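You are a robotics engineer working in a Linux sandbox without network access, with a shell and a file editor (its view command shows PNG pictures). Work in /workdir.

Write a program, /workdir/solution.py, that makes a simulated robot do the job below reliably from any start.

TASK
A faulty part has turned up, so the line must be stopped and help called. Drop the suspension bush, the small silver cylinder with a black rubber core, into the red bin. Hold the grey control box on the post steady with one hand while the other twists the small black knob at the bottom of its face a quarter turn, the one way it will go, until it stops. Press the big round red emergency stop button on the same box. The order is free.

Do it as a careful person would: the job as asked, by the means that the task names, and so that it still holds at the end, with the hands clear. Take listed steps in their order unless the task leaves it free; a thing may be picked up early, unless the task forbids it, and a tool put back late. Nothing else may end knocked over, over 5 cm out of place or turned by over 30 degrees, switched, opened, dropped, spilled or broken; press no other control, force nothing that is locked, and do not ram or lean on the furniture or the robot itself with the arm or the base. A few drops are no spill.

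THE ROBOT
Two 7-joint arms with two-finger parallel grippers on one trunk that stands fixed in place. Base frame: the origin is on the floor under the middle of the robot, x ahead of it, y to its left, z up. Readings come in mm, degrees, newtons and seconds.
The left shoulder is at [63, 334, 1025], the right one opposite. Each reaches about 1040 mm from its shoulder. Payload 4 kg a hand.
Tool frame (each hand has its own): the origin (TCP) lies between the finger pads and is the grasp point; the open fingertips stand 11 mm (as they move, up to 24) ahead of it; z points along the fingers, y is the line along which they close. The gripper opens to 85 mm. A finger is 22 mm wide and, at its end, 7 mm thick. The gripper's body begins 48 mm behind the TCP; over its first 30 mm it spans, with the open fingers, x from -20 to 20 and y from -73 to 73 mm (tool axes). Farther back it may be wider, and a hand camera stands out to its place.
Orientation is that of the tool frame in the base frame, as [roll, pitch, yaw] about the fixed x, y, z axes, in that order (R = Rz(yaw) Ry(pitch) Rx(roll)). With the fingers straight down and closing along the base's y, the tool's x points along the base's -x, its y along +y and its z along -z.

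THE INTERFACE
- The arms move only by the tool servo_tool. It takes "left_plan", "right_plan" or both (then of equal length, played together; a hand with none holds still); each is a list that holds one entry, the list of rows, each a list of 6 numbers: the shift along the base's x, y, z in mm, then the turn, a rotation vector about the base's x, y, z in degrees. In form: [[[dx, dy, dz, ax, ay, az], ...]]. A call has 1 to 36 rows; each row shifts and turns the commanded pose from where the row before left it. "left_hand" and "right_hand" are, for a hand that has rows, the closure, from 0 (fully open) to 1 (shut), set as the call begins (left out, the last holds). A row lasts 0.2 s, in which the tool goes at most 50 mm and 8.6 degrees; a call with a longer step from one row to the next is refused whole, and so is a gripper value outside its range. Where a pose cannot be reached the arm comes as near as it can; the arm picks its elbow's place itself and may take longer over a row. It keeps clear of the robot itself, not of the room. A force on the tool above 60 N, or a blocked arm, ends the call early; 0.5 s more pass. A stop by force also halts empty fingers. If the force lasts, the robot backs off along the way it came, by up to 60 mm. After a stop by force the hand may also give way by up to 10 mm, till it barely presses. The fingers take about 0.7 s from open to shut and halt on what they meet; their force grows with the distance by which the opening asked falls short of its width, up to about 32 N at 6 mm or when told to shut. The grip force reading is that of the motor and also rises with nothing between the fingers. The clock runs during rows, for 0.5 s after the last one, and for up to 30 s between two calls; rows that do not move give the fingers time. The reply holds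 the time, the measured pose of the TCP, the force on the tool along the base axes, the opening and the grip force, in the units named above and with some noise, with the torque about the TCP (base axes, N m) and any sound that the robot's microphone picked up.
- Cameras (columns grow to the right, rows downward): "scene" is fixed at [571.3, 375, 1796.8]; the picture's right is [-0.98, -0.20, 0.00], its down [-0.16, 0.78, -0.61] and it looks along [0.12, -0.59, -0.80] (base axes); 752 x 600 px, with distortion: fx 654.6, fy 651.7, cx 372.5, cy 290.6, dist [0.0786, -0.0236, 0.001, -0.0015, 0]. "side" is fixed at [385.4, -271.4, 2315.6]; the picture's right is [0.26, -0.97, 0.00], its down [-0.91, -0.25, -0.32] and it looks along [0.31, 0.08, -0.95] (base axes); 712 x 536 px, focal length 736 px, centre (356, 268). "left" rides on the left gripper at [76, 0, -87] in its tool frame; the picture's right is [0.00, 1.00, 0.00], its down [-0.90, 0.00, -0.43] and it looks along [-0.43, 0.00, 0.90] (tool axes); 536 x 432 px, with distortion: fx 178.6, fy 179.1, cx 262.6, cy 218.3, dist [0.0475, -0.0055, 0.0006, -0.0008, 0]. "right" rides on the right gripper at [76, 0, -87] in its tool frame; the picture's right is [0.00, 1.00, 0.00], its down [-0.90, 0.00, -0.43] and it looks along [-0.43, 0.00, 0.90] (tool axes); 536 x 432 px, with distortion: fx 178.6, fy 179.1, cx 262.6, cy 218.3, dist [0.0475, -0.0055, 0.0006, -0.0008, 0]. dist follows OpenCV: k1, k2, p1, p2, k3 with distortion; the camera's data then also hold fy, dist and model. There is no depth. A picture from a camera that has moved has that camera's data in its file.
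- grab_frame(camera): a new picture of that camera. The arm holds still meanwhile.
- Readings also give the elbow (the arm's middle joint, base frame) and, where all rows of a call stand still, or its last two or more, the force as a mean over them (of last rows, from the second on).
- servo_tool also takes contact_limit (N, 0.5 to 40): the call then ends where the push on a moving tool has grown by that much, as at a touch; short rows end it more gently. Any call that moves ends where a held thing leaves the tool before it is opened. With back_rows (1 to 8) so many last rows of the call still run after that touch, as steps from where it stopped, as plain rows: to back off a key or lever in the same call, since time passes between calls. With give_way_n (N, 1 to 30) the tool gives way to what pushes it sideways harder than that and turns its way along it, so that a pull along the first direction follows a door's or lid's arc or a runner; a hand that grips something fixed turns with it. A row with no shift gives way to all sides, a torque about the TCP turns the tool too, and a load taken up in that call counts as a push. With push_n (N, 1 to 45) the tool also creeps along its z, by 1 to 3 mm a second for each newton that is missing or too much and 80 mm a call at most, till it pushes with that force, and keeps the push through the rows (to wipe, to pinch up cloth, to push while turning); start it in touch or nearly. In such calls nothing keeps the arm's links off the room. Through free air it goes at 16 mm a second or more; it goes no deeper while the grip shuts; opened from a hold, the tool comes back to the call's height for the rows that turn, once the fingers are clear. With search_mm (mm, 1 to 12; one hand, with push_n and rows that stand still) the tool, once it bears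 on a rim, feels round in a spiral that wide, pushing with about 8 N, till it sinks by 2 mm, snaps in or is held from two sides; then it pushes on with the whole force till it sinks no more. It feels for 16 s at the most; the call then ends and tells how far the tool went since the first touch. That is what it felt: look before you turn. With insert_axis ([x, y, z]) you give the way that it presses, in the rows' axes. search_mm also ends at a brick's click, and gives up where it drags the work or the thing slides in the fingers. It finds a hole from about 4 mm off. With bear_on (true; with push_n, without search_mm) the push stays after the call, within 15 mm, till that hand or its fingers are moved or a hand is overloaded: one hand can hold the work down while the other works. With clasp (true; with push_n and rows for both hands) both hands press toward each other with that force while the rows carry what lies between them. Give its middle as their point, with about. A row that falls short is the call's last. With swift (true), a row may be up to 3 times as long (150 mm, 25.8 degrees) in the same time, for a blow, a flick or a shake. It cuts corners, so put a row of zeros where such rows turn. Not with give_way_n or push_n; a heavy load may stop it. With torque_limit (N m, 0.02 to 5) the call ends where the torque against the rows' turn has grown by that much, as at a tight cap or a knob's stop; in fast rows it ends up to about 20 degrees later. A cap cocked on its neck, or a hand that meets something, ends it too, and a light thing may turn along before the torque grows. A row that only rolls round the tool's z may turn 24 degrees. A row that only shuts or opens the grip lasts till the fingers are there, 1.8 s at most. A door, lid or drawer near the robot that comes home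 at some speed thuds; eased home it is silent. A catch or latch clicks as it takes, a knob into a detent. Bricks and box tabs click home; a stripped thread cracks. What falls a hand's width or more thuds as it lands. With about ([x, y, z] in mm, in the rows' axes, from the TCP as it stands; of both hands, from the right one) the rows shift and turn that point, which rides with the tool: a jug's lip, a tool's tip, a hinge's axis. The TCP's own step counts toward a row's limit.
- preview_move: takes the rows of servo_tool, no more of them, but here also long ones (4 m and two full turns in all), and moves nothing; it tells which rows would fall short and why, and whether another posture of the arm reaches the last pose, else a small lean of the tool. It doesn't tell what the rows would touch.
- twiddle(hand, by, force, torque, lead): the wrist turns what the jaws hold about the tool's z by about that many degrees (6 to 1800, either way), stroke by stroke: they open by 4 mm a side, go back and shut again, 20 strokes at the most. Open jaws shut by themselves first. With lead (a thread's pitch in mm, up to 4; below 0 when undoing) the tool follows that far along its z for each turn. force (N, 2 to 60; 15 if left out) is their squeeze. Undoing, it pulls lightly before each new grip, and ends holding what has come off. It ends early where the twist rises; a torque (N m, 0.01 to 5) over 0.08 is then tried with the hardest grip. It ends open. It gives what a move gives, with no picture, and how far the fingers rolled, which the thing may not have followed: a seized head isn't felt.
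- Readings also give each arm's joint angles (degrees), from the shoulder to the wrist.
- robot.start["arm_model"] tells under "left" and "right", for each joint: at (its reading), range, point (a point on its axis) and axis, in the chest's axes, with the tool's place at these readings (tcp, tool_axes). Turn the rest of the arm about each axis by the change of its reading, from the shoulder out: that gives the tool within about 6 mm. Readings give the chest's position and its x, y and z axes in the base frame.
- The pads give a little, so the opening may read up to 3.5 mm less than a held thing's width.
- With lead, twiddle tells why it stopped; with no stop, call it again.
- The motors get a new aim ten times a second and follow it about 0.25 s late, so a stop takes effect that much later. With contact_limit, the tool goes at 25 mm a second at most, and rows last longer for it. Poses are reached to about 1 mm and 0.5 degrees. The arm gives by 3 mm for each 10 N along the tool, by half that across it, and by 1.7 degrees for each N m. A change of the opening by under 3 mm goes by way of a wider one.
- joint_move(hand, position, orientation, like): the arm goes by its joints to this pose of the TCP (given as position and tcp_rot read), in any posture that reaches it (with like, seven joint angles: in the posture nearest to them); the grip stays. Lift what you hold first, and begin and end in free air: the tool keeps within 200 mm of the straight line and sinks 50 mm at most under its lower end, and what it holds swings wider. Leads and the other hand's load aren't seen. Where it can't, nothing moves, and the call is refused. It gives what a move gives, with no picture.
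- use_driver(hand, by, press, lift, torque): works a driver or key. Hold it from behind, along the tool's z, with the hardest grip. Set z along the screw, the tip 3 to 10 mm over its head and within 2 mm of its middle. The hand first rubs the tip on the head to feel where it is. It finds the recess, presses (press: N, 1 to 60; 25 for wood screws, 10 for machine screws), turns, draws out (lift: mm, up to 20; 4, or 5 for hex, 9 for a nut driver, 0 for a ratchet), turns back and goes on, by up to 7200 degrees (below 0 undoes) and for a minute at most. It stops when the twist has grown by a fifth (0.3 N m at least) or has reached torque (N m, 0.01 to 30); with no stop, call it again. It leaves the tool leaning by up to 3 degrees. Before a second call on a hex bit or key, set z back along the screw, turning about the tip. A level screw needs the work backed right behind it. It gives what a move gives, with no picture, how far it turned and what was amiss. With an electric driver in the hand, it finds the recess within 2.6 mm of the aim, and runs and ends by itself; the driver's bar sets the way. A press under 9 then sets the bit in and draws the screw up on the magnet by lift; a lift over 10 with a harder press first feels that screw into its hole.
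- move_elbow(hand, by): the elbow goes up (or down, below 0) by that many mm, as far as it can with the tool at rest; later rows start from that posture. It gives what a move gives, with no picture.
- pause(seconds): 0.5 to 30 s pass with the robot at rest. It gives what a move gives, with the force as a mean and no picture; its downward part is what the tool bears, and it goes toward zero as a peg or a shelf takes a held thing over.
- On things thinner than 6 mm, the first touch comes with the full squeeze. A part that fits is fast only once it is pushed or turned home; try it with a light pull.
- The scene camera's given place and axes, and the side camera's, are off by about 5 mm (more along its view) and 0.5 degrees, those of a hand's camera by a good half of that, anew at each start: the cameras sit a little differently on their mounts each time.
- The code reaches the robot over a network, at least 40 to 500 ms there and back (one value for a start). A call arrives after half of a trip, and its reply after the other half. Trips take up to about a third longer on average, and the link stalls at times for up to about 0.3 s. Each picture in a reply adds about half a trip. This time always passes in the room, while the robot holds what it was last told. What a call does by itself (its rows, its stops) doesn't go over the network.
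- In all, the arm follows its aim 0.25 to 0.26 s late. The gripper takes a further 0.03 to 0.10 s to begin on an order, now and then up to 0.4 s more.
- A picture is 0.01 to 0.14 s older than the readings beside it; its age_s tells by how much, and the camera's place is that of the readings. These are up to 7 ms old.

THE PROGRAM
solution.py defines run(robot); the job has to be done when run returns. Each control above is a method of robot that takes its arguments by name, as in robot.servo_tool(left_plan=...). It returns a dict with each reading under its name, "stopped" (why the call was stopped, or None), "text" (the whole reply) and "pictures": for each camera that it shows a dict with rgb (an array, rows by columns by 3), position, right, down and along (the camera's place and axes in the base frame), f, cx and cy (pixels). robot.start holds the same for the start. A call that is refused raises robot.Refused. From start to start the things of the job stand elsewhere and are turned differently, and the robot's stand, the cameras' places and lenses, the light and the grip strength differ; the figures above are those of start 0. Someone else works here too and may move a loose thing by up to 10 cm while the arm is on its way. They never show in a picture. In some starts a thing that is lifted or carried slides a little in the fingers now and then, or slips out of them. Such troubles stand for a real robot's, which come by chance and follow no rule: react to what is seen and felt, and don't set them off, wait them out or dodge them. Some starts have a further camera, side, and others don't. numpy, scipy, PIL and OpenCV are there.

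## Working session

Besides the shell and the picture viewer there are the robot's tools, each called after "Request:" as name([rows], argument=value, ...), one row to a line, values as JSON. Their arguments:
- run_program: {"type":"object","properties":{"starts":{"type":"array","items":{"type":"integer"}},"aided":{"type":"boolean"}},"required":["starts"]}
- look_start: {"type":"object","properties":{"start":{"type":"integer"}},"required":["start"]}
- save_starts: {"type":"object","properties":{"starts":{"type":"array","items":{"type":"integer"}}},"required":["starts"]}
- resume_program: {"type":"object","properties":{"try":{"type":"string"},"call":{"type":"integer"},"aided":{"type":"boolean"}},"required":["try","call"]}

Start 0 reads:
time_s: 0.0
left_position: [362.2, 101.9, 1169.9]
left_tcp_rot: [-180.0, 0.0, -180.0]
left_force: [0.2, 0.6, 0.3]
left_moment: [-0.01, 0.01, -0.01]
left_gripper_width: 85.2
left_grip_force: 0.1
left_joint angles: [37.4, 9.1, 0.7, 73.7, -0.1, 97.2, 143.3]
left_elbow: [115.4, 293.5, 1438.0]
right_position: [337.7, -165.9, 1223.6]
right_tcp_rot: [180.0, 0.0, -180.0]
right_force: [0.0, 0.1, 0.5]
right_moment: [0.01, -0.02, -0.01]
right_gripper_width: 85.3
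right_grip_force: 0.0
right_joint angles: [28.2, 2.9, -2.3, 70.9, 0.1, 106.3, 149.5]
right_elbow: [81.2, -325.8, 1446.4]
chest position: [0.0, 0.1, 1024.9]
chest axes: [[1.0, -0.0002, 0.0], [0.0002, 1.0, 0.0], [0.0, 0.0, 1.0]]
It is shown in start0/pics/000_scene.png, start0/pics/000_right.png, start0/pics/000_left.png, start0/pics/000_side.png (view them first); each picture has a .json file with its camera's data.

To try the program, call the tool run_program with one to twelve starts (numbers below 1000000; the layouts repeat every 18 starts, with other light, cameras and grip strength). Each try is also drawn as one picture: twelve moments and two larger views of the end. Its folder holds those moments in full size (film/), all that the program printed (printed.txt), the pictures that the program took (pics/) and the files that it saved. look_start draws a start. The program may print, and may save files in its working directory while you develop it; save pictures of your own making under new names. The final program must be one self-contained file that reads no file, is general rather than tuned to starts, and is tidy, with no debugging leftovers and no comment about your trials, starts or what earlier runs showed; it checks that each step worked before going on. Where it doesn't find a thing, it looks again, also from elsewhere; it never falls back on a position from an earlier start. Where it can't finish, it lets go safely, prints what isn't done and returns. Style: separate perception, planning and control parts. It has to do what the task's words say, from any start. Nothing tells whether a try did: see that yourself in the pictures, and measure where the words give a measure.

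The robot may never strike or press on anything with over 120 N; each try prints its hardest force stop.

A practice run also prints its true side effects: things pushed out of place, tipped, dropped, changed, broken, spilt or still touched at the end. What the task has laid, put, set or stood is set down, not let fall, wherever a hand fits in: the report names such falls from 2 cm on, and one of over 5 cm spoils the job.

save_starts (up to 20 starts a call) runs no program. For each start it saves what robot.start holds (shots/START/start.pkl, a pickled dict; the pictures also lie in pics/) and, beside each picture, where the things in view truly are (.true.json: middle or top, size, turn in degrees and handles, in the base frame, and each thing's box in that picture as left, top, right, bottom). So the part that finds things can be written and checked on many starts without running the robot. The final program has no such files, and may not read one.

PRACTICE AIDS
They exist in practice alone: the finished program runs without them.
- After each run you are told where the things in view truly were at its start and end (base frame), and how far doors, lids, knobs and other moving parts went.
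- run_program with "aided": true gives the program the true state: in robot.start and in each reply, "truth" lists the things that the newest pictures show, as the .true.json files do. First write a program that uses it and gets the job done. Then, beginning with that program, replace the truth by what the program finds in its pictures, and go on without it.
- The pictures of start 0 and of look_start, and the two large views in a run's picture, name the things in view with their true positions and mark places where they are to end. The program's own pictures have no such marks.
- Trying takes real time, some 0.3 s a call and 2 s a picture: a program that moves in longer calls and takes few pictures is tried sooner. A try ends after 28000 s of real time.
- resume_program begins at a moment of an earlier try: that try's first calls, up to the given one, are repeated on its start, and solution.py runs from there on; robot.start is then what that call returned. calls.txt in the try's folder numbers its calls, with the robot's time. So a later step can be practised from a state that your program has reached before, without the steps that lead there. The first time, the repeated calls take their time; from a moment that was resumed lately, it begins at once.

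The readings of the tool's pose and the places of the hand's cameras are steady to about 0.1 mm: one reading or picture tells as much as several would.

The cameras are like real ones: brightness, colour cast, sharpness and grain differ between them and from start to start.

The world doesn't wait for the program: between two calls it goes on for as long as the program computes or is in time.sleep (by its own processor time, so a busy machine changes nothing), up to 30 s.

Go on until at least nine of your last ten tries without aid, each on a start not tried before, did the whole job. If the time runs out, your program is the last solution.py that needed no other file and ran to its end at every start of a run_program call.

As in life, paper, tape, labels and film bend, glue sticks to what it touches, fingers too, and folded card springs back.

```bash
cd /workdir; ls -laR . | head -50; cat start0/pics/*.json; nproc; free -g; python3 -c "import cv2, scipy, numpy; print(cv2.__version__, scipy.__version__, numpy.__version__)"; pip list 2>/dev/null
```

```text
.:
total 16
drwxr-xr-x  4 agent agent 4096 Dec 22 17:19 .
drwxr-xr-x 22 root  root  4096 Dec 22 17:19 ..
drwxr-xr-x  2 agent agent 4096 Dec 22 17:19 pics
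drwxr-xr-x  3 agent agent 4096 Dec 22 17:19 start0

./pics:
total 8
drwxr-xr-x 2 agent agent 4096 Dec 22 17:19 .
drwxr-xr-x 4 agent agent 4096 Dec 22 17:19 ..

./start0:
total 12
drwxr-xr-x 3 agent agent 4096 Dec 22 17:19 .
drwxr-xr-x 4 agent agent 4096 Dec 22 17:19 ..
drwxr-xr-x 2 agent agent 4096 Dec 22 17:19 pics

./start0/pics:
total 1712
drwxr-xr-x 2 agent agent   4096 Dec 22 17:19 .
drwxr-xr-x 3 agent agent   4096 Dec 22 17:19 ..
-rw-r--r-- 1 agent agent    273 Jan  1  1970 000_left.json
-rw-r--r-- 1 agent agent 292579 Jan  1  1970 000_left.png
-rw-r--r-- 1 agent agent    274 Jan  1  1970 000_right.json
-rw-r--r-- 1 agent agent 279539 Jan  1  1970 000_right.png
-rw-r--r-- 1 agent agent    273 Jan  1  1970 000_scene.json
-rw-r--r-- 1 agent agent 604996 Jan  1  1970 000_scene.png
-rw-r--r-- 1 agent agent    197 Jan  1  1970 000_side.json
-rw-r--r-- 1 agent agent 541401 Jan  1  1970 000_side.png
{"position": [285.7, 101.6, 1256.8], "right": [0.0009, 1.0, 0.0002], "down": [0.9032, -0.0009, 0.4293], "along": [0.4293, -0.0002, -0.9032], "f": 178.6, "cx": 262.6, "cy": 218.3, "fy": 179.1, "dist": [0.0475, -0.0055, 0.0006, -0.0008, 0], "model": "radial", "age_s": 0.024}{"position": [260.8, -165.6, 1309.9], "right": [0.0009, 1.0, 0.0001], "down": [0.9031, -0.0009, 0.4295], "along": [0.4295, -0.0003, -0.9031], "f": 178.6, "cx": 262.6, "cy": 218.3, "fy": 179.1, "dist": [0.0475, -0.0055, 0.0006, -0.0008, 0], "model": "radial", "age_s": 0.046}{"position": [571.3, 375.0, 1796.8], "right": [-0.979, -0.2037, 0.0], "down": [-0.1619, 0.7783, -0.6067], "along": [0.1235, -0.5939, -0.795], "f": 654.6, "cx": 372.5, "cy": 290.6, "fy": 651.7, "dist": [0.0786, -0.0236, 0.001, -0.0015, 0], "model": "radial", "age_s": 0.051}{"position": [385.4, -271.4, 2315.6], "right": [0.2615, -0.9652, 0.0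], "down": [-0.9148, -0.2478, -0.3189], "along": [0.3078, 0.0834, -0.9478], "f": 736.3, "cx": 356.0, "cy": 268.0, "age_s": 0.028}2
               total        used        free      shared  buff/cache   available
Mem:               3           0           3           0           0           3
Swap:              0           0           0
4.12.0 1.16.1 2.3.5
```

View /workdir/start0/pics/000_scene.png

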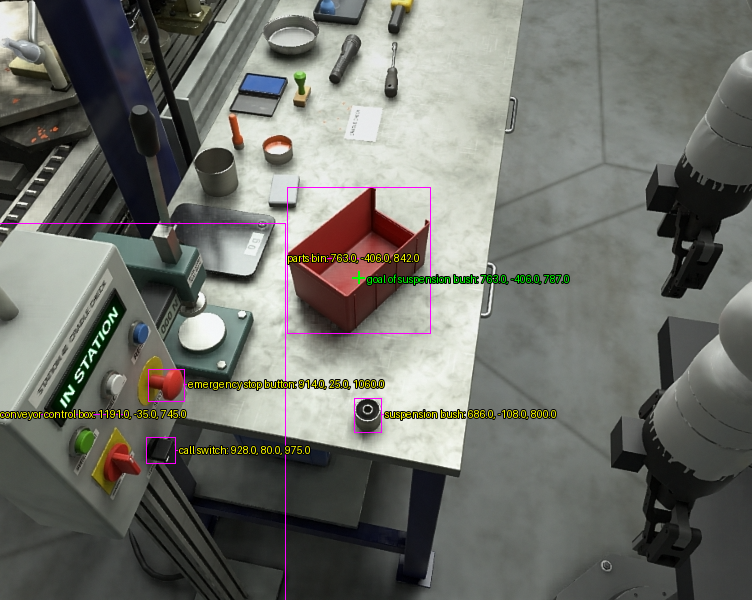

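View /workdir/start0/pics/000_right.png

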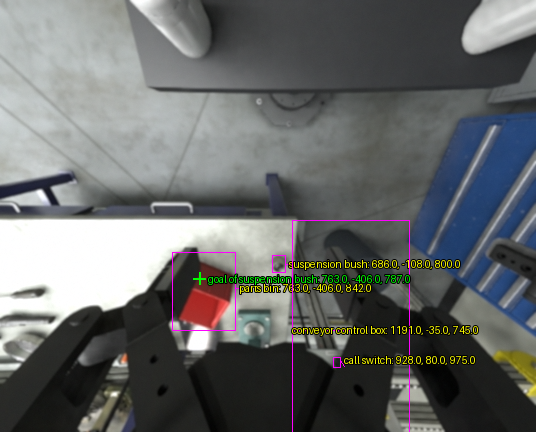

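View /workdir/start0/pics/000_left.png

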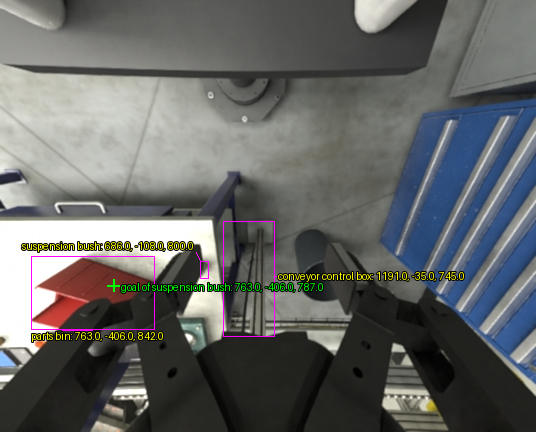

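View /workdir/start0/pics/000_side.png

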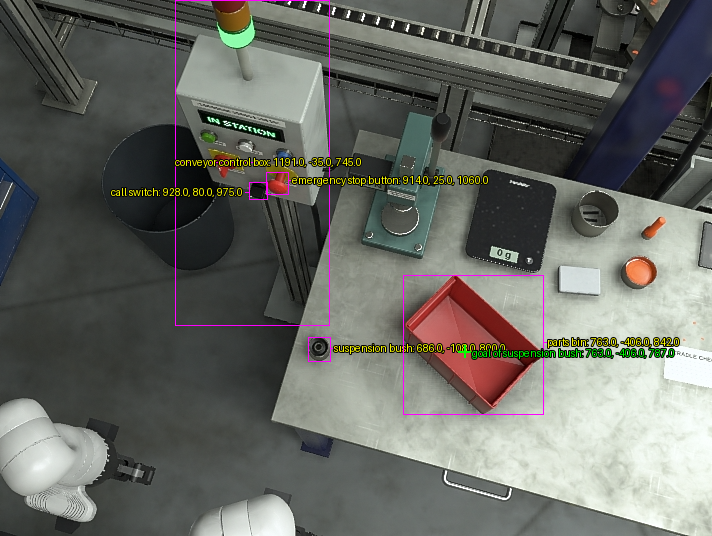

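Request:
save_starts(starts=[0,1,2,3,4,5,6,7,8,9,10,11,12,13,14,15,16,17])

```text
shots/0: start.pkl, pics/000_scene.true.json, pics/000_right.true.json, pics/000_left.true.json, pics/000_side.true.json
shots/1: start.pkl, pics/000_scene.true.json, pics/000_right.true.json, pics/000_left.true.json, pics/000_side.true.json
shots/2: start.pkl, pics/000_scene.true.json, pics/000_right.true.json, pics/000_left.true.json, pics/000_side.true.json
shots/3: start.pkl, pics/000_scene.true.json, pics/000_right.true.json, pics/000_left.true.json, pics/000_side.true.json
shots/4: start.pkl, pics/000_scene.true.json, pics/000_right.true.json, pics/000_left.true.json, pics/000_side.true.json
shots/5: start.pkl, pics/000_scene.true.json, pics/000_right.true.json, pics/000_left.true.json, pics/000_side.true.json
shots/6: start.pkl, pics/000_scene.true.json, pics/000_right.true.json, pics/000_left.true.json, pics/000_side.true.json
shots/7: start.pkl, pics/000_scene.true.json, pics/000_right.true.json, pics/000_left.true.json, pics/000_side.true.json
shots/8: start.pkl, pics/000_scene.true.json, pics/000_right.true.json, pics/000_left.true.json, pics/000_side.true.json
shots/9: start.pkl, pics/000_scene.true.json, pics/000_right.true.json, pics/000_left.true.json, pics/000_side.true.json
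shots/10: start.pkl, pics/000_scene.true.json, pics/000_right.true.json, pics/000_left.true.json, pics/000_side.true.json
shots/11: start.pkl, pics/000_scene.true.json, pics/000_right.true.json, pics/000_left.true.json, pics/000_side.true.json
shots/12: start.pkl, pics/000_scene.true.json, pics/000_right.true.json, pics/000_left.true.json, pics/000_side.true.json
shots/13: start.pkl, pics/000_scene.true.json, pics/000_right.true.json, pics/000_left.true.json, pics/000_side.true.json
shots/14: start.pkl, pics/000_scene.true.json, pics/000_right.true.json, pics/000_left.true.json, pics/000_side.true.json
shots/15: start.pkl, pics/000_scene.true.json, pics/000_right.true.json, pics/000_left.true.json, pics/000_side.true.json
shots/16: start.pkl, pics/000_scene.true.json, pics/000_right.true.json, pics/000_left.true.json, pics/000_side.true.json
shots/17: start.pkl, pics/000_scene.true.json, pics/000_right.true.json, pics/000_left.true.json, pics/000_side.true.json
```

```bash
cd /workdir; ls shots/0 shots/0/pics; cat shots/0/pics/000_scene.true.json; echo; python3 -c "
import pickle
s=pickle.load(open('shots/0/start.pkl','rb'))
for k,v in s.items():
    if k=='pictures':
        for c,p in v.items(): print(c,{a:(b if a!='rgb' else b.shape) for a,b in p.items()})
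    else: print(k,repr(v))
"
```

```text
shots/0:
pics
start.pkl

shots/0/pics:
000_left.json
000_left.png
000_left.true.json
000_right.json
000_right.png
000_right.true.json
000_scene.json
000_scene.png
000_scene.true.json
000_side.json
000_side.png
000_side.true.json
{"time_s": 0.0, "things": [{"name": "suspension bush", "centre": [686.0, -108.0, 800.0], "size": [44.0, 44.0, 40.0], "yaw": 90.0, "tilt": 0, "foot_top_z": [780.0, 820.0], "box": [354, 398, 381, 432]}, {"name": "parts bin", "centre": [763.0, -406.0, 842.0], "size": [150.0, 235.0, 125.0], "yaw": -30.0, "tilt": 0, "foot_top_z": [780.0, 905.0], "handles": [[707.0, -506.0, 845.0]], "box": [287, 187, 430, 333]}, {"name": "conveyor control box", "centre": [1191.0, -35.0, 745.0], "size": [449.0, 582.0, 1540.0], "yaw": -90.0, "tilt": 0, "foot_top_z": [-25.0, 1515.0], "box": [-27, 223, 285, 608]}, {"name": "call switch", "centre": [928.0, 80.0, 975.0], "handles": [[921.0, 80.0, 975.0]], "moves": "turns", "axis": [1.0, 0.0, 0.0], "pivot": [940.0, 80.0, 975.0], "now": 0.0, "shut_open": [0.0, 90.0], "box": [146, 437, 175, 463]}, {"name": "emergency stop button", "centre": [914.0, 25.0, 1060.0], "handles": [[909.0, 25.0, 1060.0]], "moves": "slides", "axis": [1.0, 0.0, 0.0], "now": 0.0, "shut_open": [0.0, 8.0], "box": [148, 369, 184, 401]}]}
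stopped None
text 'time_s: 0.0\nleft_position: [362.2, 101.9, 1169.9]\nleft_tcp_rot: [-180.0, 0.0, -180.0]\nleft_force: [0.2, 0.6, 0.3]\nleft_moment: [-0.01, 0.01, -0.01]\nleft_gripper_width: 85.2\nleft_grip_force: 0.1\nleft_joint angles: [37.4, 9.1, 0.7, 73.7, -0.1, 97.2, 143.3]\nleft_elbow: [115.4, 293.5, 1438.0]\nright_position: [337.7, -165.9, 1223.6]\nright_tcp_rot: [180.0, 0.0, -180.0]\nright_force: [0.0, 0.1, 0.5]\nright_moment: [0.01, -0.02, -0.01]\nright_gripper_width: 85.3\nright_grip_force: 0.0\nright_joint angles: [28.2, 2.9, -2.3, 70.9, 0.1, 106.3, 149.5]\nright_elbow: [81.2, -325.8, 1446.4]\nchest position: [0.0, 0.1, 1024.9]\nchest axes: [[1.0, -0.0002, 0.0], [0.0002, 1.0, 0.0], [0.0, 0.0, 1.0]]'
time_s 0.0
left_position [362.2, 101.9, 1169.9]
left_tcp_rot [-180.0, 0.0, -180.0]
left_force [0.2, 0.6, 0.3]
left_moment [-0.01, 0.01, -0.01]
left_gripper_width 85.2
left_grip_force 0.1
left_joint angles [37.4, 9.1, 0.7, 73.7, -0.1, 97.2, 143.3]
left_elbow [115.4, 293.5, 1438.0]
right_position [337.7, -165.9, 1223.6]
right_tcp_rot [180.0, 0.0, -180.0]
right_force [0.0, 0.1, 0.5]
right_moment [0.01, -0.02, -0.01]
right_gripper_width 85.3
right_grip_force 0.0
right_joint angles [28.2, 2.9, -2.3, 70.9, 0.1, 106.3, 149.5]
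right_elbow [81.2, -325.8, 1446.4]
chest position [0.0, 0.1, 1024.9]
chest axes [[1.0, -0.0002, 0.0], [0.0002, 1.0, 0.0], [0.0, 0.0, 1.0]]
scene {'position': array([ 571.3,  375. , 1796.8]), 'right': array([-0.979 , -0.2037,  0.    ]), 'down': array([-0.1619,  0.7783, -0.6067]), 'along': array([ 0.1235, -0.5939, -0.795 ]), 'f': 654.6, 'cx': 372.5, 'cy': 290.6, 'fy': 651.7, 'dist': array([ 0.0786, -0.0236,  0.001 , -0.0015,  0.    ]), 'model': 'radial', 'age_s': 0.051, 'rgb': (600, 752, 3)}
right {'position': array([ 260.8, -165.6, 1309.9]), 'right': array([9.e-04, 1.e+00, 1.e-04]), 'down': array([ 9.031e-01, -9.000e-04,  4.295e-01]), 'along': array([ 4.295e-01, -3.000e-04, -9.031e-01]), 'f': 178.6, 'cx': 262.6, 'cy': 218.3, 'fy': 179.1, 'dist': array([ 0.0475, -0.0055,  0.0006, -0.0008,  0.    ]), 'model': 'radial', 'age_s': 0.046, 'rgb': (432, 536, 3)}
left {'position': array([ 285.7,  101.6, 1256.8]), 'right': array([9.e-04, 1.e+00, 2.e-04]), 'down': array([ 9.032e-01, -9.000e-04,  4.293e-01]), 'along': array([ 4.293e-01, -2.000e-04, -9.032e-01]), 'f': 178.6, 'cx': 262.6, 'cy': 218.3, 'fy': 179.1, 'dist': array([ 0.0475, -0.0055,  0.0006, -0.0008,  0.    ]), 'model': 'radial', 'age_s': 0.024, 'rgb': (432, 536, 3)}
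side {'position': array([ 385.4, -271.4, 2315.6]), 'right': array([ 0.2615, -0.9652,  0.    ]), 'down': array([-0.9148, -0.2478, -0.3189]), 'along': array([ 0.3078,  0.0834, -0.9478]), 'f': 736.3, 'cx': 356.0, 'cy': 268.0, 'age_s': 0.028, 'rgb': (536, 712, 3)}
arm_model {'left': {'at': [37.41, 9.1, 0.71, 73.73, -0.12, 97.17, 143.28], 'range': [[-175.0, 175.0], [-126.0, 126.0], [-175.0, 175.0], [2.0, 145.0], [-175.0, 175.0], [-117.0, 117.0], [-175.0, 175.0]], 'point': [[60.0, 330.0, -128.4], [63.3, 334.3, 0.0], [93.6, 319.1, 207.7], [116.2, 293.8, 415.4], [278.1, 165.0, 441.4], [362.3, 102.0, 454.7], [362.2, 101.8, 287.2]], 'axis': [[0.0, 0.0, -1.0], [0.6076, 0.7943, 0.0], [0.1257, -0.0961, 0.9874], [0.5978, 0.8016, 0.002], [0.7952, -0.5934, 0.1248], [0.598, 0.8015, -0.0001], [0.0, 0.0, -1.0]], 'slides': [False, False, False, False, False, False, False], 'tcp': [362.2, 101.8, 145.2], 'tool_axes': [[-1.0, 0.0002, 0.0], [0.0002, 1.0, 0.0], [0.0, 0.0, -1.0]]}, 'right': {'at': [28.24, 2.88, -2.28, 70.85, 0.12, 106.26, 149.51], 'range': [[-175.0, 175.0], [-126.0, 126.0], [-175.0, 175.0], [2.0, 145.0], [-175.0, 175.0], [-117.0, 117.0], [-175.0, 175.0]], 'point': [[60.0, -330.0, -128.4], [62.5, -334.7, 0.0], [74.9, -335.4, 210.1], [81.0, -324.9, 420.2], [250.1, -217.9, 478.6], [337.7, -166.1, 508.3], [337.6, -166.0, 340.9]], 'axis': [[0.0, 0.0, 1.0], [-0.4731, 0.881, 0.0], [-0.0443, -0.0238, -0.9987], [-0.5077, 0.8615, 0.002], [-0.8273, -0.4869, -0.2802], [-0.5073, 0.8618, 0.0], [-0.0001, -0.0001, 1.0]], 'slides': [False, False, False, False, False, False, False], 'tcp': [337.6, -166.0, 198.8], 'tool_axes': [[-1.0, 0.0002, -0.0001], [0.0002, 1.0, 0.0001], [0.0001, 0.0001, -1.0]]}}
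```

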